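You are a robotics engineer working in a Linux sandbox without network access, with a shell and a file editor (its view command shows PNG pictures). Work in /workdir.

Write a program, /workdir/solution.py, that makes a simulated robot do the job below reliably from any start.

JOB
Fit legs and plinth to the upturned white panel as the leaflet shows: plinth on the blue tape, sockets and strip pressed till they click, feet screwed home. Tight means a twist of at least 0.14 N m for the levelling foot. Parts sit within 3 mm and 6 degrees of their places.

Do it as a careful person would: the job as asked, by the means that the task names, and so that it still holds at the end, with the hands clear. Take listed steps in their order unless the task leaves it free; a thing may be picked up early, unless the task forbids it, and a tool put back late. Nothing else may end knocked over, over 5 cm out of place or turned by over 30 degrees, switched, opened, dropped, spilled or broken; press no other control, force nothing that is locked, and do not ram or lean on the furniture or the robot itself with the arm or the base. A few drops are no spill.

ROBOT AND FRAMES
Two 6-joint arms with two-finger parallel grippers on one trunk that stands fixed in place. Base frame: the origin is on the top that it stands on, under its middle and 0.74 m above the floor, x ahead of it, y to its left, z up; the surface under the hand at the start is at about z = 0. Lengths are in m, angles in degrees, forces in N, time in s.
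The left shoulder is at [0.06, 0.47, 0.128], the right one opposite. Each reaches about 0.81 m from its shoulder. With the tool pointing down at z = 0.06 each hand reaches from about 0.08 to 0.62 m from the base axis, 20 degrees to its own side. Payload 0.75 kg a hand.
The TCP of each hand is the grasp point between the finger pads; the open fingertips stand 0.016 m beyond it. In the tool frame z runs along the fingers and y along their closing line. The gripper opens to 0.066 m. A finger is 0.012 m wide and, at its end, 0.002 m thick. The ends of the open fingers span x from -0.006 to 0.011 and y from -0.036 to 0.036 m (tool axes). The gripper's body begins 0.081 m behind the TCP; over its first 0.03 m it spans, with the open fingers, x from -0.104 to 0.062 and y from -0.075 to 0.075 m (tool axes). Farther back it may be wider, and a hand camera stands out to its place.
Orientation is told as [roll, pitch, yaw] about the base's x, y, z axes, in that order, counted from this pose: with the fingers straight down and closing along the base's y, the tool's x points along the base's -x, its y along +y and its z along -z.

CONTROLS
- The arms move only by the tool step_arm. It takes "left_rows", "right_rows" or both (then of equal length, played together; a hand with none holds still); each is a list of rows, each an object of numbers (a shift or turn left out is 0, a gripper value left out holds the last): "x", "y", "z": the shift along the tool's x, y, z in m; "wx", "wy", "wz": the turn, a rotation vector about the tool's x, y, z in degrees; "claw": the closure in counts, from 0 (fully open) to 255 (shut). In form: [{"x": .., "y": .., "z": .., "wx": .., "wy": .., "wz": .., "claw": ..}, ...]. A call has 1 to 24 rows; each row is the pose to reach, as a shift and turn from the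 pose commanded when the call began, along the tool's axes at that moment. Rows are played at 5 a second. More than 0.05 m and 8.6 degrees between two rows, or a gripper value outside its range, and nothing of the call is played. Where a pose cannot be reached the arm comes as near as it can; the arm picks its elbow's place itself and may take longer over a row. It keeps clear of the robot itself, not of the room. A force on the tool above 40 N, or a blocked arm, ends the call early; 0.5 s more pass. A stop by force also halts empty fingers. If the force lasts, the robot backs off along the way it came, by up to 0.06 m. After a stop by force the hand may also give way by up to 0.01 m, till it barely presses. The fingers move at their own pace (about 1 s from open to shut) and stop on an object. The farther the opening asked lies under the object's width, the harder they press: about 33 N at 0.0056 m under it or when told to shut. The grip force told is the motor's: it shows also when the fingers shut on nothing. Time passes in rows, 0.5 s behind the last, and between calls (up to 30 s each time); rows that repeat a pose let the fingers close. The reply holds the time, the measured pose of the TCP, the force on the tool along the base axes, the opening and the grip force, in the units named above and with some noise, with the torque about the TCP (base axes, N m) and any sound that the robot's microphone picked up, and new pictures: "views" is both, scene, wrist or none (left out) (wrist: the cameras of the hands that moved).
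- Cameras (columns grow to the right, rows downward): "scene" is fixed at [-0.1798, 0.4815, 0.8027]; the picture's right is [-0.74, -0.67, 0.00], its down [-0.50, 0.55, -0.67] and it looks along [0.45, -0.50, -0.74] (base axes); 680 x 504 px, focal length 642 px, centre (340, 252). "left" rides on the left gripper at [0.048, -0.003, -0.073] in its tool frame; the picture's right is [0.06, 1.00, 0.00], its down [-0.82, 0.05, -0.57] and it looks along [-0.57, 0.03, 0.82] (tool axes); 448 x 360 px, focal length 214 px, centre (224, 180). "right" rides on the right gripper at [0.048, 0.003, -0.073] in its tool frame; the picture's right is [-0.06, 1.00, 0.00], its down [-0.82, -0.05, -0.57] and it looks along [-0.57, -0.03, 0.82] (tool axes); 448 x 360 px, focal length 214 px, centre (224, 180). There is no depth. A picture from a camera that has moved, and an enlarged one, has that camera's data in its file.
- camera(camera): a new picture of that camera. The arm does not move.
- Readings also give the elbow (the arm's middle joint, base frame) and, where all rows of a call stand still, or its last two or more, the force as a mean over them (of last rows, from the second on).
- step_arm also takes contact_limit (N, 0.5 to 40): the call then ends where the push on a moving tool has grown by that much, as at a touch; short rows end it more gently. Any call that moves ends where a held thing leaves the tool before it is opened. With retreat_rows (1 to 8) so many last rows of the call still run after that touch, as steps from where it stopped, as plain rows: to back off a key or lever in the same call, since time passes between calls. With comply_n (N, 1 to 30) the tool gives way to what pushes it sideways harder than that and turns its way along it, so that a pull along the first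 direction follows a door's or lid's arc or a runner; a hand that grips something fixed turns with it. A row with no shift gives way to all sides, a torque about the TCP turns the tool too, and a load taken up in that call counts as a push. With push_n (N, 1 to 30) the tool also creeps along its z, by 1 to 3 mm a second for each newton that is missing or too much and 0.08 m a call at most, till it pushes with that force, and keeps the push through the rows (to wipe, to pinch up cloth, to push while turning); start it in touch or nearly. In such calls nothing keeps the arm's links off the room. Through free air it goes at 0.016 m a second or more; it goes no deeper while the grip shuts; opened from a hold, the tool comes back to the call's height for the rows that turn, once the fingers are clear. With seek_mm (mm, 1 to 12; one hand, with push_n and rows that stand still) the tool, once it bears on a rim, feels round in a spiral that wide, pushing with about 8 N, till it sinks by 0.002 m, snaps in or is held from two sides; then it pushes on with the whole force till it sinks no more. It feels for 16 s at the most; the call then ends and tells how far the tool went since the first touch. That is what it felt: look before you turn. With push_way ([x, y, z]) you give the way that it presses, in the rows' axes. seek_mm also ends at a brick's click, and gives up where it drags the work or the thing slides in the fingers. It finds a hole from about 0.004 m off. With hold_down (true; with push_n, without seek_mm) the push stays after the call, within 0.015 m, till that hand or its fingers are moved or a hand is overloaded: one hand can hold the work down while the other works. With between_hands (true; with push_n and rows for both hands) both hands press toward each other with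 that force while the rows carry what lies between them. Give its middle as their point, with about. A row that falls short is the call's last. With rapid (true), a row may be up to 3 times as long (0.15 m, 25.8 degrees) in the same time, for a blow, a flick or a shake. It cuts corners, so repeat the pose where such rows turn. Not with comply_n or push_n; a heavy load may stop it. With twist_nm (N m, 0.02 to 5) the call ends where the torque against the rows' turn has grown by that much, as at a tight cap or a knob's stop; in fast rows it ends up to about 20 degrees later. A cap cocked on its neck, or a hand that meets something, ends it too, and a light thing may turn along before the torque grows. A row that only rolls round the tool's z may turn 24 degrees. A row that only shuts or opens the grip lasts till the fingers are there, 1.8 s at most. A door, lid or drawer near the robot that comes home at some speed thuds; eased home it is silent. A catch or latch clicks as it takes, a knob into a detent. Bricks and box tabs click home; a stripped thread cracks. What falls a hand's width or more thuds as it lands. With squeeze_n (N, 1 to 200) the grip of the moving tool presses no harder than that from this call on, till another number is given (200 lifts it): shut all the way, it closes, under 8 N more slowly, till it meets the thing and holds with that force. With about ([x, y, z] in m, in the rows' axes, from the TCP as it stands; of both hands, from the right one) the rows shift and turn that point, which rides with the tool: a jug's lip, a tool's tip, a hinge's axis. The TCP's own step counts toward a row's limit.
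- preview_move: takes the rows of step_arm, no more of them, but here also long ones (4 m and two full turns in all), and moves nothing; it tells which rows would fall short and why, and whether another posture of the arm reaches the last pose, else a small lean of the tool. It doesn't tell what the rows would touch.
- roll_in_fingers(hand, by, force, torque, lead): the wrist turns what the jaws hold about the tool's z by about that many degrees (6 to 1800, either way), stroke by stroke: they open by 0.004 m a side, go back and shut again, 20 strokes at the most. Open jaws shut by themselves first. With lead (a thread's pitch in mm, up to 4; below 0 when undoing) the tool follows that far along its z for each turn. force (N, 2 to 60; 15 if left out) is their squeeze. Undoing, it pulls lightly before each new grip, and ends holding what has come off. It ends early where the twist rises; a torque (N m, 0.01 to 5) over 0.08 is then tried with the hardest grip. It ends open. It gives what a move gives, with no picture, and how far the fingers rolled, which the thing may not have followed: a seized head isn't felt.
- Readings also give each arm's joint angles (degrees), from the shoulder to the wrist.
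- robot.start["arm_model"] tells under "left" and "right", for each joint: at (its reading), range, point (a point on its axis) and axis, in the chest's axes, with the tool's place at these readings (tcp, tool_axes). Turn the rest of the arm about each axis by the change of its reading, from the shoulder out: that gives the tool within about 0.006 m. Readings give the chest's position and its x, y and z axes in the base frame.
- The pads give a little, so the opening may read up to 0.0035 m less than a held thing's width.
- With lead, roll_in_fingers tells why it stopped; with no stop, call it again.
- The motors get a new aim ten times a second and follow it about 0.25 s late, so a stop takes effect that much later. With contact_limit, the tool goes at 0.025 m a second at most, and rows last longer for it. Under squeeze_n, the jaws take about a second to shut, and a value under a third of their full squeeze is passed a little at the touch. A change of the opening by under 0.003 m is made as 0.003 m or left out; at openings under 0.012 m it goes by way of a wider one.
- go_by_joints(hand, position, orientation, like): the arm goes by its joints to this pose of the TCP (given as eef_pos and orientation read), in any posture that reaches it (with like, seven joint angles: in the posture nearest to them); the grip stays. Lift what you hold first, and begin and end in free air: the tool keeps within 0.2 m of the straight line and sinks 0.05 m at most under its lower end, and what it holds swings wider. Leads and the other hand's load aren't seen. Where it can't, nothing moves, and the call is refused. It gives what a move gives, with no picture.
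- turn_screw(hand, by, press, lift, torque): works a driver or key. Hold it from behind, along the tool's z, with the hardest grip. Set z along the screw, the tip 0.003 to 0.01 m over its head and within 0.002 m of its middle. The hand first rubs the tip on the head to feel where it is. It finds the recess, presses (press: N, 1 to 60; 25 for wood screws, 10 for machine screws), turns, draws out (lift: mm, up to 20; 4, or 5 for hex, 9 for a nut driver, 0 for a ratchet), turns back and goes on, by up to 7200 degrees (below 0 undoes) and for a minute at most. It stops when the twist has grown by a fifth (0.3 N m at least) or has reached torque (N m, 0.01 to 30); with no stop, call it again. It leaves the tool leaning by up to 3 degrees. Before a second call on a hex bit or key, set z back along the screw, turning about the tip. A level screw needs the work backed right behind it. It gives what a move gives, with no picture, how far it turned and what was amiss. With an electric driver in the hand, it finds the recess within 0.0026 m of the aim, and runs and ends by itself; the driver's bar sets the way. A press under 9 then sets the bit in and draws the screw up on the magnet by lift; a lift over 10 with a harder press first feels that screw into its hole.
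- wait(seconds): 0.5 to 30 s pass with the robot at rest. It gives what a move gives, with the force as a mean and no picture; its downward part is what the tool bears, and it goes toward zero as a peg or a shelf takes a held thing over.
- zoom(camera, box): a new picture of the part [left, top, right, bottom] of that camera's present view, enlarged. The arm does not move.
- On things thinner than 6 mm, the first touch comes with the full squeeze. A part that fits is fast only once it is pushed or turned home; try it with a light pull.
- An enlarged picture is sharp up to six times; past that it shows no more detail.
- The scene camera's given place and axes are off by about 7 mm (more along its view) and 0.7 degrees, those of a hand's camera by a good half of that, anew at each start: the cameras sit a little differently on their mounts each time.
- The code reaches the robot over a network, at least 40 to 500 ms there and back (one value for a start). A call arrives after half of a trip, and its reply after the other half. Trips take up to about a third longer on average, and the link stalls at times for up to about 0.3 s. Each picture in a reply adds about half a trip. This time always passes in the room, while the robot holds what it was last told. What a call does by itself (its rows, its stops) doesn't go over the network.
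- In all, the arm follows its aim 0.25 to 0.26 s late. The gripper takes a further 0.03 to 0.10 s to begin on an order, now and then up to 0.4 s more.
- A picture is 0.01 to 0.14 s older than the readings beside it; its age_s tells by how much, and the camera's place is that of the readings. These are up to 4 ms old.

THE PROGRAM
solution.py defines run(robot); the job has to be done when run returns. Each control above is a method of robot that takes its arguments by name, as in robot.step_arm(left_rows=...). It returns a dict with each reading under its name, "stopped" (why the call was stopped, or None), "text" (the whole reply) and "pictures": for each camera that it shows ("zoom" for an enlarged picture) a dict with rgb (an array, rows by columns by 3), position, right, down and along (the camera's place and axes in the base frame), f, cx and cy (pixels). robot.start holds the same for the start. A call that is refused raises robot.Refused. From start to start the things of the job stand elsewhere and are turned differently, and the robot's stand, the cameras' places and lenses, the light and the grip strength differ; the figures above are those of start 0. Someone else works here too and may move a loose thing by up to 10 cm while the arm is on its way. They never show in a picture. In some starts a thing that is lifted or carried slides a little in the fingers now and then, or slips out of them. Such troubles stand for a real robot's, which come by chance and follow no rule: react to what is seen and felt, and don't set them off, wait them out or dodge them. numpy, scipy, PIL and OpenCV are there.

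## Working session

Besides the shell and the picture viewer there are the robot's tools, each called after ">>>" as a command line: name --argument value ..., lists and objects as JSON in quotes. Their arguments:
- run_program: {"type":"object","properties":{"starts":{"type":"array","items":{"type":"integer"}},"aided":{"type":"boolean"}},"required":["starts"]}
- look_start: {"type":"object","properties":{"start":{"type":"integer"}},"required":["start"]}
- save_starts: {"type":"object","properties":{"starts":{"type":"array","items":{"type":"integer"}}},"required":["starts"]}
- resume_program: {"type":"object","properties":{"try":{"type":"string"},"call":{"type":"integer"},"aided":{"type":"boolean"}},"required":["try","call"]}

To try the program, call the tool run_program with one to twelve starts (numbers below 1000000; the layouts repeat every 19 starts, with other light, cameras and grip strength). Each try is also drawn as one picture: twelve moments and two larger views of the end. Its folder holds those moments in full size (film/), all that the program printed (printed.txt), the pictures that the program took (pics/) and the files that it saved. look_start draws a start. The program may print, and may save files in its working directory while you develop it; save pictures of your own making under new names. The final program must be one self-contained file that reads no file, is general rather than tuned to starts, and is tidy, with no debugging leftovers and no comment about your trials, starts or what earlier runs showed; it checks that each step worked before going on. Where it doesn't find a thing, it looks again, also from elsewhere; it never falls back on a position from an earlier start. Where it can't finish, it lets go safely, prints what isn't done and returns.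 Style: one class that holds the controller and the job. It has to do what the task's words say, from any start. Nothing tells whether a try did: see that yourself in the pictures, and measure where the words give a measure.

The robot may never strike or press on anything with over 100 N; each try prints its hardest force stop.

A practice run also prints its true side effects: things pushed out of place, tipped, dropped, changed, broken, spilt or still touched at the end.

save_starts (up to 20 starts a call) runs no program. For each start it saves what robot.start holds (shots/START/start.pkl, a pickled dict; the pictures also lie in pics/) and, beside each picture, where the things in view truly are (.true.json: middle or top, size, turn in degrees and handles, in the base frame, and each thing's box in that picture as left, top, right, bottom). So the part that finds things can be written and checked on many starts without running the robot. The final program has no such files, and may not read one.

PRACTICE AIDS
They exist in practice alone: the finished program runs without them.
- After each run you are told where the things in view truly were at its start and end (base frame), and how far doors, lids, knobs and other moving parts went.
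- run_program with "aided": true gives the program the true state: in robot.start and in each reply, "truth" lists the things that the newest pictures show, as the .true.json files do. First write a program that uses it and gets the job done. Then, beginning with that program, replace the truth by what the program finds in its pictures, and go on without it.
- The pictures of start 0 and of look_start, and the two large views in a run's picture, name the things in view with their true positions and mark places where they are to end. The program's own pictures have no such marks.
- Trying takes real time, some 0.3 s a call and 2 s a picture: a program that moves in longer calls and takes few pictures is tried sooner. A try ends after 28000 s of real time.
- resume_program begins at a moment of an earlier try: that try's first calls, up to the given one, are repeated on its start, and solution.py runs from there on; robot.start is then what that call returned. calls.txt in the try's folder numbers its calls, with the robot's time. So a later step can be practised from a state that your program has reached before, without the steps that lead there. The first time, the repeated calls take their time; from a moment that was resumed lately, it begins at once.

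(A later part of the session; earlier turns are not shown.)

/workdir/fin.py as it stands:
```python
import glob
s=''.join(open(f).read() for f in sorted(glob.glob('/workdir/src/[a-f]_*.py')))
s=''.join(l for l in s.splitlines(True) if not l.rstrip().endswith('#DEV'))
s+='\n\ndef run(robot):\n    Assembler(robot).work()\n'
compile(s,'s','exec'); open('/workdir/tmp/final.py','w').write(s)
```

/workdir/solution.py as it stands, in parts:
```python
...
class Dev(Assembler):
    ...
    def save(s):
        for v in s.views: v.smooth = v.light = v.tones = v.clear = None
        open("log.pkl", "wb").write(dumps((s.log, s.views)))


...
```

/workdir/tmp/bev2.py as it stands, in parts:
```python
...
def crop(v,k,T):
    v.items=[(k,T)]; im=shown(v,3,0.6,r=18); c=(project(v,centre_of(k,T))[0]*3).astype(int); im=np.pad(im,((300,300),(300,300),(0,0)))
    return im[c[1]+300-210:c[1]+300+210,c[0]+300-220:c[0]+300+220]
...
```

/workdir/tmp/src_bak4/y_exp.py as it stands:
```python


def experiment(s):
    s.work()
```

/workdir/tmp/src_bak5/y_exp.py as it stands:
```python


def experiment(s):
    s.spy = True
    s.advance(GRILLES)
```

```bash
cd /workdir; cut -c1-150 runs/034_start52/notes.txt | sed -E 's/^\[[0-9]+ [0-9]+s\] //; s/width=//'
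```

```text
air q=-71.77 twist=0.05 M=0.03 Fz=-2.8 65.7
air q=-69.69 twist=0.01 M=0.02 Fz=-2.3 65.7
air q=-67.99 twist=0.1 M=0.01 Fz=-1.2 65.7
air q=-65.89 twist=0.0 M=0.03 Fz=-1.6 65.7
air q=-64.15 twist=0.08 M=0.0 Fz=-2.0 65.7
air q=-62.09 twist=0.01 M=0.04 Fz=-1.5 65.7
air q=-60.34 twist=0.08 M=0.02 Fz=-1.7 65.7
air q=-58.3 twist=0.02 M=-0.01 Fz=-2.0 65.7
air q=-56.19 twist=0.0 M=0.01 Fz=0.6 65.7
air q=-54.25 twist=0.04 M=-0.01 Fz=1.2 65.7
air q=-52.44 twist=0.07 M=0.0 Fz=2.5 65.7
air q=-50.55 twist=0.05 M=0.02 Fz=1.9 65.7
pick look merit=0.68 moved=[-1.  -0.2  0.1 -0.  -0.   1.9]
free q=-63.76 twist=0.09 M=0.04 Fz=0.4 39.6
free q=-61.87 twist=0.05 M=0.03 Fz=-0.1 39.6
free q=-59.96 twist=0.05 M=0.02 Fz=-0.3 39.6
free q=-58.28 twist=0.1 M=0.04 Fz=0.2 39.6
free q=-56.3 twist=0.03 M=0.04 Fz=0.2 39.6
free q=-54.56 twist=0.09 M=0.06 Fz=0.2 39.6
free q=-52.67 twist=0.05 M=0.05 Fz=0.4 39.6
free q=-50.97 twist=0.09 M=0.03 Fz=0.4 39.6
free pushed q=-48.91 twist=0.06 M=0.04 Fz=13.2 39.6
free pushed q=-47.01 twist=0.05 M=0.02 Fz=12.2 39.6
free pushed q=-45.17 twist=0.06 M=0.08 Fz=12.8 39.6
free pushed q=-43.32 twist=0.06 M=0.06 Fz=12.7 39.6
free pushed q=-41.46 twist=0.06 M=0.02 Fz=13.4 39.6
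free pushed q=-39.6 twist=0.06 M=0.03 Fz=12.3 39.6
free pushed q=-37.75 twist=0.06 M=0.03 Fz=13.5 39.6
free pushed q=-36.05 twist=0.09 M=0.04 Fz=12.9 39.6
free pushed q=-34.2 twist=0.06 M=0.07 Fz=10.1 39.6
free pushed q=-32.49 twist=0.09 M=0.04 Fz=9.4 39.6
tighten q=-16.79 twist=0.14 M=0.07 Fz=11.0 39.9 foot=-59.0 z=101.0 panel=[-91.0] leg=[-2.0]
tighten q=-15.45 twist=0.18 M=0.11 Fz=10.1 39.9 foot=-60.0 z=101.0 panel=[-91.0] leg=[-2.0]
tighten q=-14.19 twist=0.2 M=0.15 Fz=10.2 39.9 foot=-62.0 z=101.0 panel=[-91.0] leg=[-2.0]
tighten q=-12.85 twist=0.17 M=0.12 Fz=9.2 39.9 foot=-63.0 z=101.0 panel=[-91.0] leg=[-2.0]
tighten q=-11.49 twist=0.17 M=0.14 Fz=11.0 39.9 foot=-64.0 z=101.0 panel=[-91.0] leg=[-2.0]
tighten q=-10.24 twist=0.2 M=0.15 Fz=9.4 39.9 foot=-65.0 z=101.0 panel=[-91.0] leg=[-2.0]
tighten q=-9.04 twist=0.21 M=0.17 Fz=13.4 39.9 foot=-67.0 z=101.0 panel=[-91.0] leg=[-2.0]
tighten q=-7.89 twist=0.22 M=0.14 Fz=10.3 39.9 foot=-68.0 z=101.0 panel=[-91.0] leg=[-2.0]
tighten q=-6.74 twist=0.22 M=0.22 Fz=12.4 39.9 foot=-69.0 z=101.0 panel=[-91.0] leg=[-2.0]
tighten q=-5.64 twist=0.23 M=0.21 Fz=11.9 39.9 foot=-70.0 z=101.0 panel=[-91.0] leg=[-2.0]
tighten q=-4.61 twist=0.25 M=0.23 Fz=12.6 39.9 foot=-71.0 z=101.0 panel=[-91.0] leg=[-2.0]
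tighten q=-3.51 twist=0.23 M=0.26 Fz=12.1 39.9 foot=-72.0 z=101.0 panel=[-91.0] leg=[-2.0]
tighten q=-2.5 twist=0.25 M=0.19 Fz=11.7 39.9 foot=-73.0 z=101.0 panel=[-91.0] leg=[-2.0]
tighten q=-1.5 twist=0.25 M=0.24 Fz=12.8 39.9 foot=-74.0 z=100.0 panel=[-91.0] leg=[-2.0]
tighten q=-0.6 twist=0.28 M=0.24 Fz=12.1 39.9 foot=-75.0 z=100.0 panel=[-91.0] leg=[-2.0]
tighten q=0.35 twist=0.27 M=0.27 Fz=13.4 39.9 foot=-76.0 z=100.0 panel=[-91.0] leg=[-2.0]
tighten q=1.2 twist=0.29 M=0.25 Fz=12.3 39.9 foot=-77.0 z=100.0 panel=[-91.0] leg=[-2.0]
tighten q=2.0 twist=0.3 M=0.28 Fz=12.4 39.9 foot=-78.0 z=100.0 panel=[-91.0] leg=[-2.0]
tighten q=2.81 twist=0.3 M=0.31 Fz=12.0 39.9 foot=-78.0 z=100.0 panel=[-91.0] leg=[-2.0]
tighten q=3.7 twist=0.28 M=0.26 Fz=11.6 39.9 foot=-79.0 z=100.0 panel=[-91.0] leg=[-2.0]
tighten q=4.5 twist=0.3 M=0.26 Fz=12.4 39.9 foot=-80.0 z=100.0 panel=[-91.0] leg=[-2.0]
tighten q=5.3 twist=0.3 M=0.27 Fz=12.6 39.9 foot=-81.0 z=100.0 panel=[-91.0] leg=[-2.0]
harder q=7.2 twist=0.27 M=0.28 Fz=9.2 39.9 foot=-83.0 z=100.0 panel=[-91.0] leg=[-2.0]
harder q=8.06 twist=0.51 M=0.58 Fz=11.6 39.6 foot=-83.0 z=100.0 panel=[-91.0] leg=[-3.0]
harder q=8.81 twist=0.53 M=0.53 Fz=10.0 39.6 foot=-83.0 z=100.0 panel=[-91.0] leg=[-3.0]
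harder q=9.32 twist=0.58 M=0.62 Fz=15.4 39.6 foot=-83.0 z=100.0 panel=[-91.0] leg=[-3.0]
harder q=9.84 twist=0.58 M=0.64 Fz=17.7 39.6 foot=-83.0 z=100.0 panel=[-91.0] leg=[-3.0]
harder q=10.19 twist=0.62 M=0.65 Fz=15.0 39.6 foot=-83.0 z=100.0 panel=[-91.0] leg=[-3.0]
harder q=10.64 twist=0.6 M=0.61 Fz=8.5 39.6 foot=-83.0 z=100.0 panel=[-91.0] leg=[-3.0]
harder q=10.84 twist=0.65 M=0.68 Fz=14.7 39.6 foot=-83.0 z=100.0 panel=[-91.0] leg=[-3.0]
harder q=10.9 twist=0.69 M=0.66 Fz=14.7 39.6 foot=-83.0 z=100.0 panel=[-91.0] leg=[-3.0]
harder q=10.91 twist=0.7 M=0.65 Fz=14.3 39.6 foot=-83.0 z=100.0 panel=[-91.0] leg=[-3.0]
harder q=10.96 twist=0.69 M=0.66 Fz=15.9 39.6 foot=-83.0 z=100.0 panel=[-91.0] leg=[-3.0]
harder q=11.02 twist=0.69 M=0.61 Fz=16.0 39.6 foot=-83.0 z=100.0 panel=[-91.0] leg=[-3.0]
harder q=11.02 twist=0.7 M=0.66 Fz=17.3 39.6 foot=-83.0 z=100.0 panel=[-91.0] leg=[-3.0]
harder q=11.22 twist=0.65 M=0.7 Fz=10.5 39.6 foot=-83.0 z=100.0 panel=[-91.0] leg=[-3.0]
back q=9.53 twist=-0.1 M=-0.12 Fz=12.7 39.6 foot=-81.0 z=100.0 panel=[-91.0] leg=[-1.0]
back q=7.82 twist=-0.09 M=-0.11 Fz=12.7 39.6 foot=-80.0 z=100.0 panel=[-91.0] leg=[1.0]
back q=6.86 twist=-0.26 M=-0.28 Fz=13.0 39.6 foot=-79.0 z=100.0 panel=[-91.0] leg=[2.0]
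back q=6.0 twist=-0.28 M=-0.3 Fz=13.9 39.6 foot=-78.0 z=100.0 panel=[-91.0] leg=[2.0]
back q=5.19 twist=-0.3 M=-0.33 Fz=13.1 39.6 foot=-77.0 z=100.0 panel=[-91.0] leg=[2.0]
back q=4.43 twist=-0.31 M=-0.29 Fz=13.1 39.6 foot=-76.0 z=100.0 panel=[-91.0] leg=[2.0]
back q=3.59 twist=-0.29 M=-0.3 Fz=13.0 39.6 foot=-76.0 z=100.0 panel=[-91.0] leg=[2.0]
back q=2.78 twist=-0.3 M=-0.31 Fz=11.1 39.6 foot=-75.0 z=100.0 panel=[-91.0] leg=[2.0]
back q=1.93 twist=-0.29 M=-0.35 Fz=10.6 39.6 foot=-74.0 z=100.0 panel=[-91.0] leg=[2.0]
back q=1.13 twist=-0.3 M=-0.26 Fz=10.7 39.6 foot=-73.0 z=100.0 panel=[-91.0] leg=[2.0]
```

```bash
cd /workdir; cp src/y_exp.py tmp/y_twist.py; printf '\n\ndef experiment(s):\n    s.work()\n' > src/y_exp.py; python3 fin.py; cp tmp/final.py solution.py; cp tmp/final.py tmp/final_v1.py; tail -30 solution.py
```

```text
            except self.troubles as setback:
                print("Setback:", setback)

    def finish(self):
        """Lets go, takes the hands clear, and tells what is not done."""
        for _ in range(3):
            try:
                self.free_hands()
                for arm in self.arms.values():
                    self.park(arm)
                break
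            except self.troubles as setback:
                print("Setback:", setback)
        missing = ["%d x %s" % (len(self.vacant(step)), step[0].kind.name) for step in STEPS if self.vacant(step)]
        print("Not fitted: " + ", ".join(missing) if missing else "All parts are fitted.")

    def work(self):
        """Takes the leaflet's steps in their order, as far as they can be done."""
        for step in STEPS:
            while self.vacant(step) and self.fill_one(self.vacant(step)):
                pass
            if self.vacant(step):
                break
        else:
            self.centre_plinth()
        self.finish()


def run(robot):
    Assembler(robot).work()
```

>>> run_program --starts '[58,59,60,61,62,63,64,65,66,67]'

```text
start 58: the program ran to its end; ended at 1438 s after 674 calls; force stops 0; side effects: none; picture: runs/035_start58/film.png
truly, at the start (base frame, m): slim unit floor panel middle [0.309, -0.052, 0.009], turned -177.0 degrees; square leg middle [0.303, 0.183, 0.06], turned -91.0 degrees; square leg middle [0.302, -0.243, 0.06], turned -92.0 degrees; square leg middle [0.304, 0.267, 0.06], turned -91.0 degrees; square leg middle [0.298, -0.327, 0.06], turned -92.0 degrees; red plinth collar middle [0.445, -0.249, 0.031], turned -92.0 degrees; red plinth collar middle [0.441, -0.333, 0.031], turned -92.0 degrees; notched green plinth middle [0.329, -0.418, 0.066], turned -2.0 degrees; vent grille middle [0.449, 0.223, 0.045], turned -91.0 degrees; leg socket middle [0.192, 0.126, 0.018], turned 155.0 degrees; levelling foot middle [0.375, 0.129, 0.014], turned 160.0 degrees; leg socket middle [0.167, -0.244, 0.018], turned -110.0 degrees; levelling foot middle [0.371, -0.246, 0.021], turned -92.0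 degrees; leg socket middle [0.234, 0.268, 0.031], turned -91.0 degrees; levelling foot middle [0.374, 0.266, 0.021], turned -91.0 degrees; leg socket middle [0.228, -0.324, 0.031], turned -92.0 degrees
truly, at the end (base frame, m): slim unit floor panel middle [0.306, -0.056, 0.009], turned -178.0 degrees; square leg middle [0.214, 0.011, 0.064], turned -88.0 degrees; square leg middle [0.218, -0.129, 0.064], turned 1.0 degrees; square leg middle [0.394, 0.017, 0.064], turned -178.0 degrees; square leg middle [0.398, -0.123, 0.064], turned -88.0 degrees; red plinth collar middle [0.213, 0.018, 0.055], turned -178.0 degrees; red plinth collar middle [0.393, 0.024, 0.055], turned -178.0 degrees; notched green plinth middle [0.302, 0.051, 0.062], turned -178.0 degrees; vent grille middle [0.302, 0.054, 0.083], turned 2.0 degrees; levelling foot middle [0.394, 0.017, 0.1], turned -158.0 degrees; leg socket middle [0.398, -0.123, 0.027], turned -177.0 degrees; levelling foot middle [0.398, -0.123, 0.1], turned -76.0 degrees; leg socket middle [0.214, 0.011, 0.027], turned -178.0 degrees; levelling foot middle [0.214, 0.011, 0.1], turned -121.0 degrees; leg socket middle [0.218, -0.129, 0.027], turned -178.0 degrees; levelling foot middle [0.218, -0.129, 0.1], turned -86.0 degrees
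The plinth stands 0.6 mm from its place.
All parts are fitted.

start 59: the program ran to its end; ended at 1859 s after 921 calls; force stops 0; side effects: none; picture: runs/035_start59/film.png
truly, at the start (base frame, m): slim unit floor panel middle [0.358, 0.01, 0.009], turned 90.0 degrees; square leg middle [0.3, 0.229, 0.06], turned -89.0 degrees; square leg middle [0.307, -0.181, 0.06], turned -89.0 degrees; square leg middle [0.298, 0.313, 0.06], turned -89.0 degrees; square leg middle [0.308, -0.265, 0.06], turned -89.0 degrees; red plinth collar middle [0.451, -0.18, 0.031], turned -89.0 degrees; red plinth collar middle [0.452, -0.264, 0.031], turned -89.0 degrees; notched green plinth middle [0.344, -0.355, 0.066], turned 1.0 degrees; vent grille middle [0.444, 0.274, 0.045], turned -89.0 degrees; leg socket middle [0.23, 0.227, 0.031], turned -89.0 degrees; levelling foot middle [0.37, 0.23, 0.021], turned -89.0 degrees; leg socket middle [0.237, -0.182, 0.031], turned -89.0 degrees; levelling foot middle [0.377, -0.181, 0.021], turned -89.0 degrees; leg socket middle [0.228, 0.311, 0.031], turned -89.0 degrees; levelling foot middle [0.368, 0.314, 0.021], turned -89.0 degrees; leg socket middle [0.238, -0.266, 0.031], turned -89.0 degrees
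truly, at the end (base frame, m): slim unit floor panel middle [0.356, 0.011, 0.009], turned 90.0 degrees; square leg middle [0.286, -0.08, 0.064], turned -92.0 degrees; square leg middle [0.427, -0.078, 0.064], turned 0.0 degrees; red plinth collar middle [0.434, -0.078, 0.055], turned 90.0 degrees; red plinth collar middle [0.432, 0.102, 0.055], turned 90.0 degrees; notched green plinth middle [0.463, 0.012, 0.062], turned 90.0 degrees; vent grille middle [0.467, 0.012, 0.083], turned -89.0 degrees; leg socket middle [0.285, 0.1, 0.027], turned -90.0 degrees; leg socket middle [0.286, -0.08, 0.027], turned -90.0 degrees; levelling foot middle [0.427, -0.078, 0.1], turned -75.0 degrees; leg socket middle [0.425, 0.101, 0.027], turned -90.0 degrees; levelling foot middle [0.285, 0.1, 0.1], turned -114.0 degrees; leg socket middle [0.426, -0.079, 0.027], turned -90.0 degrees; levelling foot middle [0.286, -0.08, 0.101], turned -79.0 degrees; plinth sealing strip middle [0.467, 0.012, 0.107], turned 90.0 degrees; pink polishing cloth middle [0.378, 0.557, 0.016], its own corners [[0.252, 0.521, 0.002], [0.348, 0.574, 0.001], [0.471, 0.667, 0.001], [0.435, 0.492, 0.001]], 24% lying open
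Setback: the leg sticks on its way in
The plinth stands 2.6 mm from its place.
The plinth stands 1.4 mm from its place.
The plinth stands 1.2 mm from its place.
All parts are fitted.

start 60: the program ran to its end; ended at 1622 s after 844 calls; force stops 0; side effects: none; picture: runs/035_start60/film.png
truly, at the start (base frame, m): slim unit floor panel middle [0.327, -0.04, 0.009], turned -84.0 degrees; square leg middle [0.311, 0.165, 0.06], turned -89.0 degrees; square leg middle [0.326, -0.239, 0.06], turned -91.0 degrees; square leg middle [0.309, 0.249, 0.06], turned -89.0 degrees; square leg middle [0.324, -0.323, 0.06], turned -91.0 degrees; red plinth collar middle [0.469, -0.243, 0.031], turned -91.0 degrees; red plinth collar middle [0.467, -0.327, 0.031], turned -91.0 degrees; notched green plinth middle [0.357, -0.414, 0.066], turned -1.0 degrees; vent grille middle [0.455, 0.21, 0.045], turned -89.0 degrees; leg socket middle [0.241, 0.163, 0.031], turned -89.0 degrees; levelling foot middle [0.381, 0.166, 0.021], turned -89.0 degrees; leg socket middle [0.173, -0.235, 0.019], turned 156.0 degrees; levelling foot middle [0.396, -0.241, 0.021], turned -91.0 degrees; leg socket middle [0.239, 0.247, 0.031], turned -89.0 degrees; levelling foot middle [0.379, 0.25, 0.021], turned -89.0 degrees; leg socket middle [0.254, -0.322, 0.031], turned -91.0 degrees
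truly, at the end (base frame, m): slim unit floor panel middle [0.326, -0.04, 0.009], turned -84.0 degrees; square leg middle [0.386, 0.057, 0.064], turned 95.0 degrees; square leg middle [0.266, -0.137, 0.064], turned 6.0 degrees; square leg middle [0.246, 0.043, 0.064], turned -174.0 degrees; square leg middle [0.405, -0.122, 0.064], turned -85.0 degrees; red plinth collar middle [0.26, -0.137, 0.055], turned -84.0 degrees; red plinth collar middle [0.24, 0.042, 0.055], turned -84.0 degrees; notched green plinth middle [0.221, -0.05, 0.062], turned -84.0 degrees; vent grille middle [0.217, -0.05, 0.083], turned -83.0 degrees; leg socket middle [0.247, 0.043, 0.027], turned -84.0 degrees; levelling foot middle [0.386, 0.057, 0.101], turned -173.0 degrees; leg socket middle [0.266, -0.136, 0.027], turned -84.0 degrees; levelling foot middle [0.405, -0.122, 0.1], turned -72.0 degrees; leg socket middle [0.386, 0.057, 0.027], turned -84.0 degrees; levelling foot middle [0.246, 0.043, 0.1], turned -119.0 degrees; leg socket middle [0.405, -0.122, 0.027], turned 96.0 degrees
Setback: the leg does not go home
Setback: the leg sticks on its way in
The plinth stands 2.0 mm from its place.
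The plinth stands 0.7 mm from its place.
All parts are fitted.

start 61: the program ran to its end; ended at 1487 s after 783 calls; force stops 0; side effects: none; picture: runs/035_start61/film.png
truly, at the start (base frame, m): slim unit floor panel middle [0.352, -0.047, 0.009], turned -90.0 degrees; square leg middle [0.312, 0.174, 0.06], turned -83.0 degrees; square leg middle [0.313, -0.239, 0.06], turned -90.0 degrees; square leg middle [0.301, 0.257, 0.06], turned -83.0 degrees; square leg middle [0.313, -0.323, 0.06], turned -90.0 degrees; red plinth collar middle [0.457, -0.239, 0.031], turned -90.0 degrees; red plinth collar middle [0.456, -0.323, 0.031], turned -90.0 degrees; notched green plinth middle [0.348, -0.413, 0.066], turned 0.0 degrees; vent grille middle [0.45, 0.233, 0.045], turned -83.0 degrees; leg socket middle [0.242, 0.165, 0.031], turned -83.0 degrees; leg socket middle [0.243, -0.239, 0.031], turned -90.0 degrees; levelling foot middle [0.383, -0.239, 0.021], turned -90.0 degrees; leg socket middle [0.232, 0.248, 0.031], turned -83.0 degrees; levelling foot middle [0.371, 0.266, 0.021], turned -83.0 degrees; leg socket middle [0.174, -0.264, 0.019], turned 11.0 degrees; levelling foot middle [0.383, -0.323, 0.021], turned -90.0 degrees
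truly, at the end (base frame, m): slim unit floor panel middle [0.348, -0.047, 0.009], turned -91.0 degrees; square leg middle [0.279, 0.044, 0.064], turned -92.0 degrees; square leg middle [0.276, -0.136, 0.064], turned -91.0 degrees; square leg middle [0.419, 0.042, 0.064], turned -91.0 degrees; square leg middle [0.417, -0.138, 0.064], turned -2.0 degrees; red plinth collar middle [0.269, -0.136, 0.055], turned -91.0 degrees; red plinth collar middle [0.272, 0.044, 0.055], turned -91.0 degrees; notched green plinth middle [0.241, -0.047, 0.062], turned -91.0 degrees; vent grille middle [0.237, -0.047, 0.083], turned -91.0 degrees; leg socket middle [0.279, 0.044, 0.027], turned -91.0 degrees; levelling foot middle [0.279, 0.044, 0.1], turned -135.0 degrees; leg socket middle [0.277, -0.136, 0.027], turned -91.0 degrees; levelling foot middle [0.417, -0.138, 0.1], turned -75.0 degrees; leg socket middle [0.419, 0.042, 0.027], turned -91.0 degrees; levelling foot middle [0.419, 0.042, 0.1], turned -110.0 degrees; leg socket middle [0.417, -0.138, 0.027], turned -91.0 degrees
The plinth stands 2.3 mm from its place.
The plinth stands 1.0 mm from its place.
All parts are fitted.

start 62: the program ran to its end; ended at 1349 s after 747 calls; force stops 0; side effects: none; picture: runs/035_start62/film.png
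truly, at the start (base frame, m): slim unit floor panel middle [0.321, -0.032, 0.009], turned -92.0 degrees; square leg middle [0.315, 0.172, 0.06], turned -90.0 degrees; square leg middle [0.319, -0.232, 0.06], turned -89.0 degrees; square leg middle [0.315, 0.256, 0.06], turned -90.0 degrees; square leg middle [0.32, -0.316, 0.06], turned -89.0 degrees; red plinth collar middle [0.462, -0.229, 0.031], turned -89.0 degrees; red plinth collar middle [0.464, -0.313, 0.031], turned -89.0 degrees; notched green plinth middle [0.357, -0.405, 0.066], turned 1.0 degrees; vent grille middle [0.46, 0.214, 0.045], turned -90.0 degrees; leg socket middle [0.245, 0.172, 0.031], turned -90.0 degrees; levelling foot middle [0.385, 0.172, 0.021], turned -90.0 degrees; leg socket middle [0.249, -0.233, 0.031], turned -89.0 degrees; levelling foot middle [0.389, -0.23, 0.021], turned -89.0 degrees; leg socket middle [0.245, 0.256, 0.031], turned -90.0 degrees; levelling foot middle [0.385, 0.256, 0.021], turned -90.0 degrees; leg socket middle [0.177, -0.268, 0.018], turned -49.0 degrees
truly, at the end (base frame, m): slim unit floor panel middle [0.32, -0.03, 0.009], turned -92.0 degrees; square leg middle [0.252, 0.062, 0.064], turned -92.0 degrees; square leg middle [0.387, -0.122, 0.064], turned -93.0 degrees; square leg middle [0.392, 0.058, 0.064], turned 177.0 degrees; square leg middle [0.247, -0.118, 0.064], turned -2.0 degrees; red plinth collar middle [0.24, -0.118, 0.055], turned -92.0 degrees; red plinth collar middle [0.245, 0.062, 0.055], turned -92.0 degrees; notched green plinth middle [0.212, -0.028, 0.062], turned -91.0 degrees; vent grille middle [0.209, -0.027, 0.083], turned -91.0 degrees; leg socket middle [0.252, 0.062, 0.027], turned -92.0 degrees; levelling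 foot middle [0.392, 0.058, 0.101], turned -127.0 degrees; levelling foot middle [0.387, -0.122, 0.1], turned -65.0 degrees; leg socket middle [0.392, 0.058, 0.027], turned -92.0 degrees; levelling foot middle [0.252, 0.062, 0.1], turned -104.0 degrees; leg socket middle [0.387, -0.122, 0.027], turned -91.0 degrees; levelling foot middle [0.247, -0.118, 0.1], turned -73.0 degrees
The plinth stands 1.3 mm from its place.
All parts are fitted.

start 63: the program ran to its end; ended at 1899 s after 903 calls; force stops 0; side effects: none; picture: runs/035_start63/film.png
truly, at the start (base frame, m): slim unit floor panel middle [0.346, -0.028, 0.009], turned 93.0 degrees; square leg middle [0.323, 0.169, 0.06], turned -89.0 degrees; square leg middle [0.315, -0.232, 0.06], turned -90.0 degrees; square leg middle [0.323, 0.253, 0.06], turned -89.0 degrees; square leg middle [0.315, -0.316, 0.06], turned -90.0 degrees; red plinth collar middle [0.458, -0.232, 0.031], turned -90.0 degrees; red plinth collar middle [0.458, -0.316, 0.031], turned -90.0 degrees; notched green plinth middle [0.35, -0.406, 0.066], turned 0.0 degrees; vent grille middle [0.468, 0.212, 0.045], turned -89.0 degrees; leg socket middle [0.253, 0.168, 0.031], turned -89.0 degrees; levelling foot middle [0.393, 0.17, 0.021], turned -89.0 degrees; leg socket middle [0.171, -0.222, 0.019], turned -66.0 degrees; levelling foot middle [0.385, -0.232, 0.021], turned -90.0 degrees; leg socket middle [0.253, 0.252, 0.031], turned -89.0 degrees; levelling foot middle [0.393, 0.254, 0.021], turned -89.0 degrees; leg socket middle [0.172, -0.294, 0.018], turned 78.0 degrees
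truly, at the end (base frame, m): slim unit floor panel middle [0.344, -0.028, 0.009], turned 93.0 degrees; square leg middle [0.269, 0.058, 0.064], turned -89.0 degrees; square leg middle [0.278, -0.121, 0.064], turned -89.0 degrees; square leg middle [0.409, 0.066, 0.064], turned -177.0 degrees; square leg middle [0.418, -0.114, 0.064], turned -87.0 degrees; red plinth collar middle [0.425, -0.113, 0.055], turned 93.0 degrees; red plinth collar middle [0.416, 0.066, 0.055], turned 93.0 degrees; notched green plinth middle [0.45, -0.022, 0.062], turned 93.0 degrees; vent grille middle [0.454, -0.023, 0.083], turned -87.0 degrees; leg socket middle [0.269, 0.058, 0.027], turned -87.0 degrees; levelling foot middle [0.409, 0.066, 0.1], turned -106.0 degrees; leg socket middle [0.278, -0.121, 0.027], turned -88.0 degrees; levelling foot middle [0.418, -0.114, 0.1], turned -62.0 degrees; leg socket middle [0.409, 0.065, 0.027], turned -87.0 degrees; levelling foot middle [0.269, 0.058, 0.1], turned -107.0 degrees; leg socket middle [0.418, -0.114, 0.027], turned -88.0 degrees
The plinth stands 2.7 mm from its place.
The plinth stands 1.8 mm from its place.
The plinth stands 1.5 mm from its place.
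The plinth stands 1.1 mm from its place.
All parts are fitted.

start 64: the program ran to its end; ended at 1389 s after 738 calls; force stops 0; side effects: none; picture: runs/035_start64/film.png
truly, at the start (base frame, m): slim unit floor panel middle [0.338, -0.039, 0.009], turned -94.0 degrees; square leg middle [0.316, 0.166, 0.06], turned -88.0 degrees; square leg middle [0.315, -0.232, 0.06], turned -90.0 degrees; square leg middle [0.313, 0.25, 0.06], turned -88.0 degrees; square leg middle [0.315, -0.316, 0.06], turned -90.0 degrees; red plinth collar middle [0.458, -0.232, 0.031], turned -90.0 degrees; red plinth collar middle [0.458, -0.316, 0.031], turned -90.0 degrees; notched green plinth middle [0.35, -0.406, 0.066], turned 0.0 degrees; vent grille middle [0.459, 0.213, 0.045], turned -88.0 degrees; leg socket middle [0.246, 0.164, 0.031], turned -88.0 degrees; levelling foot middle [0.386, 0.168, 0.021], turned -88.0 degrees; leg socket middle [0.166, -0.261, 0.019], turned -62.0 degrees; levelling foot middle [0.385, -0.232, 0.021], turned -90.0 degrees; leg socket middle [0.243, 0.247, 0.031], turned -88.0 degrees; levelling foot middle [0.383, 0.252, 0.021], turned -88.0 degrees; leg socket middle [0.245, -0.316, 0.031], turned -90.0 degrees
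truly, at the end (base frame, m): slim unit floor panel middle [0.337, -0.04, 0.009], turned -94.0 degrees; square leg middle [0.274, 0.055, 0.064], turned -94.0 degrees; square leg middle [0.261, -0.124, 0.064], turned -5.0 degrees; square leg middle [0.413, 0.045, 0.064], turned -95.0 degrees; square leg middle [0.4, -0.135, 0.064], turned -5.0 degrees; red plinth collar middle [0.255, -0.124, 0.055], turned -95.0 degrees; red plinth collar middle [0.268, 0.056, 0.055], turned -95.0 degrees; notched green plinth middle [0.232, -0.032, 0.062], turned -94.0 degrees; vent grille middle [0.229, -0.032, 0.083], turned -94.0 degrees; leg socket middle [0.274, 0.055, 0.027], turned -94.0 degrees; levelling foot middle [0.274, 0.055, 0.1], turned -157.0 degrees; leg socket middle [0.26, -0.124, 0.027], turned 85.0 degrees; levelling foot middle [0.4, -0.135, 0.1], turned -76.0 degrees; leg socket middle [0.413, 0.045, 0.027], turned -94.0 degrees; levelling foot middle [0.413, 0.045, 0.1], turned -102.0 degrees; leg socket middle [0.4, -0.135, 0.027], turned 86.0 degrees
Setback: the socket is not where it was
The plinth stands 1.3 mm from its place.
All parts are fitted.

start 65: the program ran to its end; ended at 1266 s after 706 calls; force stops 0; side effects: none; picture: runs/035_start65/film.png
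truly, at the start (base frame, m): slim unit floor panel middle [0.33, -0.03, 0.009], turned -90.0 degrees; square leg middle [0.314, 0.165, 0.06], turned -85.0 degrees; square leg middle [0.315, -0.232, 0.06], turned -90.0 degrees; square leg middle [0.307, 0.248, 0.06], turned -85.0 degrees; square leg middle [0.315, -0.316, 0.06], turned -90.0 degrees; red plinth collar middle [0.459, -0.232, 0.031], turned -90.0 degrees; red plinth collar middle [0.459, -0.316, 0.031], turned -90.0 degrees; notched green plinth middle [0.35, -0.406, 0.066], turned 0.0 degrees; vent grille middle [0.455, 0.219, 0.045], turned -85.0 degrees; leg socket middle [0.244, 0.159, 0.031], turned -85.0 degrees; levelling foot middle [0.384, 0.171, 0.021], turned -85.0 degrees; leg socket middle [0.18, -0.235, 0.018], turned -102.0 degrees; levelling foot middle [0.385, -0.232, 0.021], turned -90.0 degrees; leg socket middle [0.237, 0.242, 0.031], turned -85.0 degrees; levelling foot middle [0.376, 0.254, 0.021], turned -85.0 degrees; leg socket middle [0.245, -0.316, 0.031], turned -90.0 degrees
truly, at the end (base frame, m): slim unit floor panel middle [0.327, -0.03, 0.009], turned -91.0 degrees; square leg middle [0.258, 0.061, 0.064], turned -92.0 degrees; square leg middle [0.398, 0.059, 0.064], turned -92.0 degrees; square leg middle [0.396, -0.121, 0.064], turned -2.0 degrees; notched green plinth middle [0.221, -0.029, 0.062], turned -91.0 degrees; vent grille middle [0.217, -0.029, 0.083], turned -91.0 degrees; levelling foot middle [0.398, 0.059, 0.101], turned -159.0 degrees; leg socket middle [0.396, -0.121, 0.027], turned 89.0 degrees; leg socket middle [0.398, 0.059, 0.027], turned -91.0 degrees; levelling foot middle [0.258, 0.061, 0.1], turned -107.0 degrees; plinth sealing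 strip middle [0.217, -0.029, 0.107], turned -91.0 degrees; pink polishing cloth middle [0.378, 0.508, 0.016], its own corners [[0.252, 0.471, 0.002], [0.348, 0.525, 0.001], [0.47, 0.617, 0.001], [0.434, 0.442, 0.001]], 24% lying open; right leg parts board middle [0.35, -0.32, 0.018], turned -90.0 degrees; left leg parts board middle [0.341, 0.255, 0.02], turned -85.0 degrees; orange crew t-shirt middle [0.602, 0.463, 0.044], its own corners (two of the hem, then the upper outer ends) [[0.508, 0.455, 0.004], [0.612, 0.482, 0.002], [0.521, 0.334, 0.012], [0.533, 0.522, 0.001]], the middle of its top edge [0.712, 0.431, 0.004], 12% lying open
The plinth stands 0.3 mm from its place.
All parts are fitted.

start 66: the program ran to its end; ended at 1731 s after 784 calls; force stops 0; side effects: none; picture: runs/035_start66/film.png
truly, at the start (base frame, m): slim unit floor panel middle [0.324, -0.037, 0.009], turned -94.0 degrees; square leg middle [0.309, 0.172, 0.06], turned -94.0 degrees; square leg middle [0.314, -0.239, 0.06], turned -94.0 degrees; square leg middle [0.315, 0.256, 0.06], turned -94.0 degrees; square leg middle [0.308, -0.323, 0.06], turned -94.0 degrees; red plinth collar middle [0.457, -0.248, 0.031], turned -94.0 degrees; red plinth collar middle [0.452, -0.332, 0.031], turned -94.0 degrees; notched green plinth middle [0.338, -0.415, 0.066], turned -4.0 degrees; vent grille middle [0.457, 0.205, 0.045], turned -94.0 degrees; leg socket middle [0.239, 0.177, 0.031], turned -94.0 degrees; levelling foot middle [0.379, 0.168, 0.021], turned -94.0 degrees; leg socket middle [0.244, -0.235, 0.031], turned -94.0 degrees; levelling foot middle [0.383, -0.244, 0.021], turned -94.0 degrees; leg socket middle [0.245, 0.261, 0.031], turned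 -94.0 degrees; levelling foot middle [0.385, 0.252, 0.021], turned -94.0 degrees; leg socket middle [0.168, -0.321, 0.018], turned 55.0 degrees
truly, at the end (base frame, m): slim unit floor panel middle [0.322, -0.038, 0.009], turned -94.0 degrees; square leg middle [0.259, 0.057, 0.064], turned -93.0 degrees; square leg middle [0.384, -0.133, 0.064], turned -6.0 degrees; square leg middle [0.398, 0.047, 0.064], turned 175.0 degrees; square leg middle [0.245, -0.122, 0.064], turned -4.0 degrees; red plinth collar middle [0.239, -0.122, 0.055], turned -95.0 degrees; red plinth collar middle [0.253, 0.058, 0.055], turned -95.0 degrees; notched green plinth middle [0.216, -0.029, 0.062], turned -94.0 degrees; vent grille middle [0.213, -0.029, 0.083], turned -94.0 degrees; levelling foot middle [0.398, 0.047, 0.1], turned -133.0 degrees; levelling foot middle [0.384, -0.133, 0.101], turned -73.0 degrees; leg socket middle [0.398, 0.047, 0.027], turned -95.0 degrees; levelling foot middle [0.259, 0.057, 0.101], turned -104.0 degrees; leg socket middle [0.384, -0.133, 0.027], turned -95.0 degrees; levelling foot middle [0.245, -0.122, 0.101], turned -80.0 degrees; plinth sealing strip middle [0.212, -0.028, 0.107], turned -94.0 degrees
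Setback: the plinth sticks on its way in
The plinth stands 1.2 mm from its place.
All parts are fitted.

start 67: the program ran to its end; ended at 1403 s after 676 calls; force stops 0; side effects: none; picture: runs/035_start67/film.png
truly, at the start (base frame, m): slim unit floor panel middle [0.291, 0.016, 0.009], turned -96.0 degrees; square leg middle [0.256, 0.225, 0.06], turned -94.0 degrees; square leg middle [0.265, -0.182, 0.06], turned -90.0 degrees; square leg middle [0.262, 0.309, 0.06], turned -94.0 degrees; square leg middle [0.265, -0.266, 0.06], turned -90.0 degrees; red plinth collar middle [0.409, -0.182, 0.031], turned -90.0 degrees; red plinth collar middle [0.409, -0.266, 0.031], turned -90.0 degrees; notched green plinth middle [0.3, -0.356, 0.066], turned 0.0 degrees; vent grille middle [0.404, 0.258, 0.045], turned -94.0 degrees; leg socket middle [0.186, 0.229, 0.031], turned -94.0 degrees; levelling foot middle [0.326, 0.221, 0.021], turned -94.0 degrees; leg socket middle [0.195, -0.182, 0.031], turned -90.0 degrees; levelling foot middle [0.335, -0.182, 0.021], turned -90.0 degrees; leg socket middle [0.192, 0.313, 0.031], turned -94.0 degrees; levelling foot middle [0.332, 0.304, 0.021], turned -94.0 degrees; leg socket middle [0.135, -0.201, 0.019], turned 82.0 degrees
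truly, at the end (base frame, m): slim unit floor panel middle [0.291, 0.015, 0.009], turned -96.0 degrees; square leg middle [0.231, 0.112, 0.064], turned -96.0 degrees; square leg middle [0.213, -0.067, 0.064], turned -96.0 degrees; square leg middle [0.37, 0.098, 0.064], turned 173.0 degrees; square leg middle [0.352, -0.081, 0.064], turned -97.0 degrees; red plinth collar middle [0.206, -0.067, 0.055], turned -95.0 degrees; notched green plinth middle [0.186, 0.026, 0.062], turned -96.0 degrees; vent grille middle [0.183, 0.027, 0.083], turned -95.0 degrees; levelling foot middle [0.37, 0.098, 0.1], turned -131.0 degrees; leg socket middle [0.213, -0.067, 0.027], turned -96.0 degrees; levelling foot middle [0.352, -0.081, 0.1], turned -63.0 degrees; leg socket middle [0.37, 0.098, 0.027], turned -96.0 degrees; levelling foot middle [0.231, 0.112, 0.101], turned -136.0 degrees; leg socket middle [0.352, -0.081, 0.027], turned 84.0 degrees; levelling foot middle [0.213, -0.067, 0.1], turned -74.0 degrees; plinth sealing strip middle [0.182, 0.026, 0.107], turned -95.0 degrees
The plinth stands 1.0 mm from its place.
All parts are fitted.
```

```bash
cd /workdir; cmp solution.py tmp/final_v1.py && cmp solution.py runs/035_start58/solution.py && echo "solution.py is the file that ran"; ls runs/035_start58 runs/035_start58/film; python3 - <<'E'
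import numpy as np
# true end values from the run's reply: panel (x, y, turn), plinth (x, y, turn), grille (x, y)
R={58:((306,-56,-178),(302,51,-178),(302,54)),59:((356,11,90),(463,12,90),(467,12)),60:((326,-40,-84),(221,-50,-84),(217,-50)),
61:((348,-47,-91),(241,-47,-91),(237,-47)),62:((320,-30,-92),(212,-28,-91),(209,-27)),63:((344,-28,93),(450,-22,93),(454,-23)),
64:((337,-40,-94),(232,-32,-94),(229,-32)),65:((327,-30,-91),(221,-29,-91),(217,-29)),66:((322,-38,-94),(216,-29,-94),(213,-29)),
67:((291,15,-96),(186,26,-96),(183,27))}
for k,(P,p,g) in R.items():
    a=np.radians(P[2]); M=np.array([[np.cos(a),np.sin(a)],[-np.sin(a),np.cos(a)]])
    dp=M@(np.array(p[:2])-P[:2])-(0,-106.25); dg=M@(np.array(g)-P[:2])-(0,-110)
    print(k,'plinth off',dp.round(1),'%.1f'%np.linalg.norm(dp),'turn',p[2]-P[2],'| grille off',dg.round(1),'%.1f'%np.linalg.norm(dg))
E
python3 - <<'E'
from PIL import Image, ImageDraw
ims=[]
for s in range(58,68):
    im=Image.open(f'/workdir/runs/035_start{s}/film.png').convert('RGB').crop((150,660,540,930)); ImageDraw.Draw(im).text((4,4),str(s),fill=(255,0,0)); ims.append(im)
W,H=ims[0].size; o=Image.new('RGB',(4*W,3*H))
for i,im in enumerate(ims): o.paste(im,(i%4*W,i//4*H))
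o.save('/workdir/tmp/a.png')
E
```

```text
solution.py is the file that ran
runs/035_start58:
calls.txt
film
film.png
pics
printed.txt
solution.py

runs/035_start58/film:
00_0s.png
01_34s.png
02_78s.png
03_117s.png
04_227s.png
05_319s.png
06_502s.png
07_692s.png
08_857s.png
09_1004s.png
10_1238s.png
11_1438s.png
58 plinth off [ 0.3 -0.8] 0.9 turn 0 | grille off [ 0.2 -0.1] 0.2
59 plinth off [ 1.  -0.8] 1.3 turn 0 | grille off [ 1. -1.] 1.4
60 plinth off [-1.   0.8] 1.3 turn 0 | grille off [-1.4  0.6] 1.5
61 plinth off [ 1.9 -0.7] 2.0 turn 0 | grille off [ 1.9 -1. ] 2.2
62 plinth off [ 1.8 -1.8] 2.5 turn 1 | grille off [ 0.9 -1. ] 1.4
63 plinth off [0.4 0.1] 0.5 turn 0 | grille off [-0.8 -0.1] 0.8
64 plinth off [-0.7  0.9] 1.2 turn 0 | grille off [-0.4  1.7] 1.8
65 plinth off [0.9 0.2] 0.9 turn 0 | grille off [ 0.9 -0. ] 0.9
66 plinth off [-1.6 -0.1] 1.6 turn 0 | grille off [-1.4  0.6] 1.5
67 plinth off [0.  0.7] 0.7 turn 0 | grille off [-0.6  1.3] 1.5
```

View /workdir/runs/035_start60/film.png

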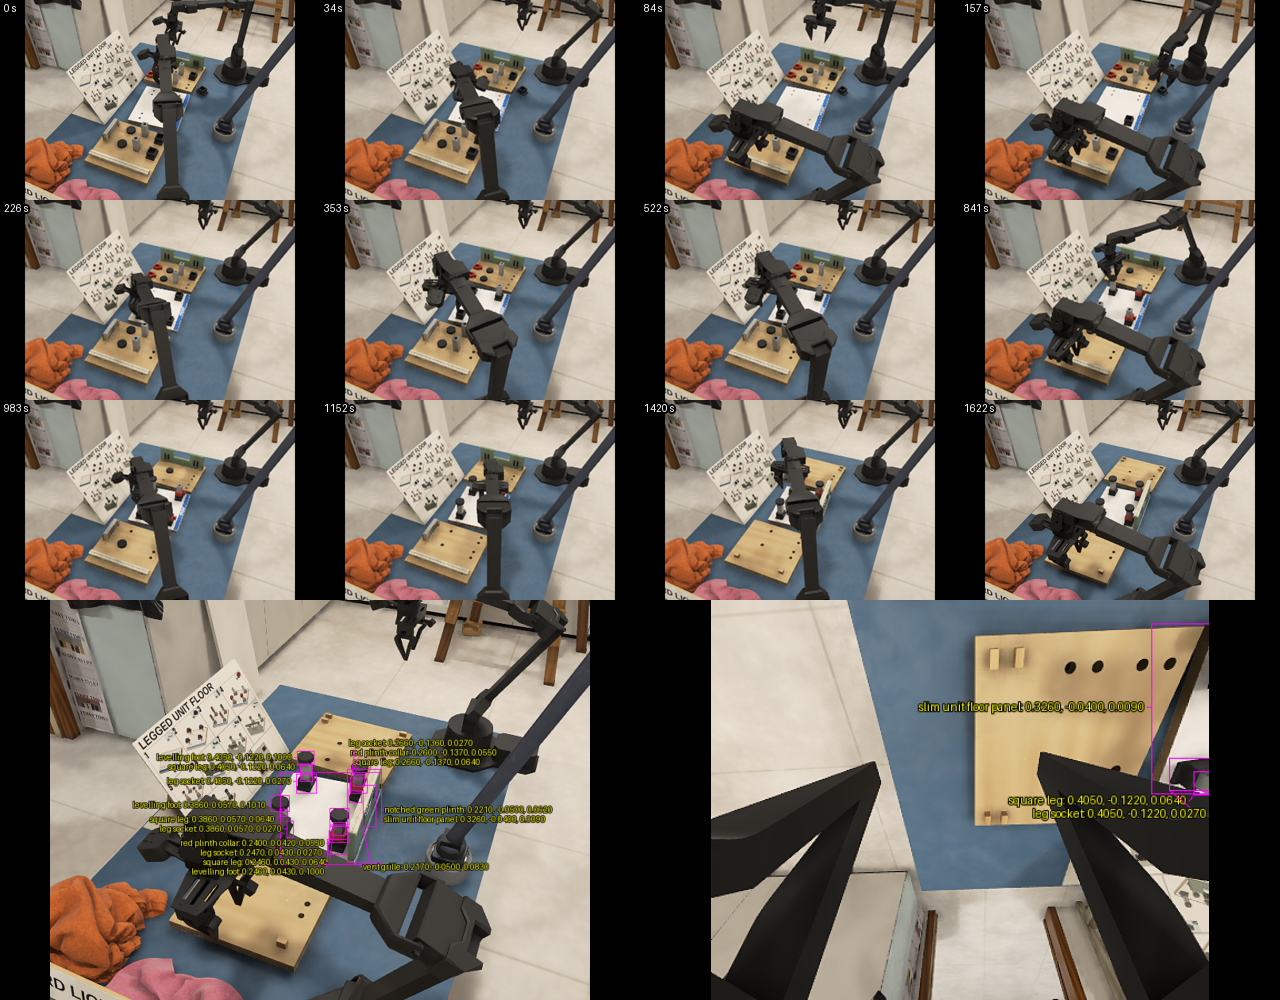

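```bash
cd /workdir && cmp solution.py tmp/final_v1.py && echo same && wc solution.py && ls tmp/a.png
```

```text
same
 1790 11791 92232 solution.py
tmp/a.png
```

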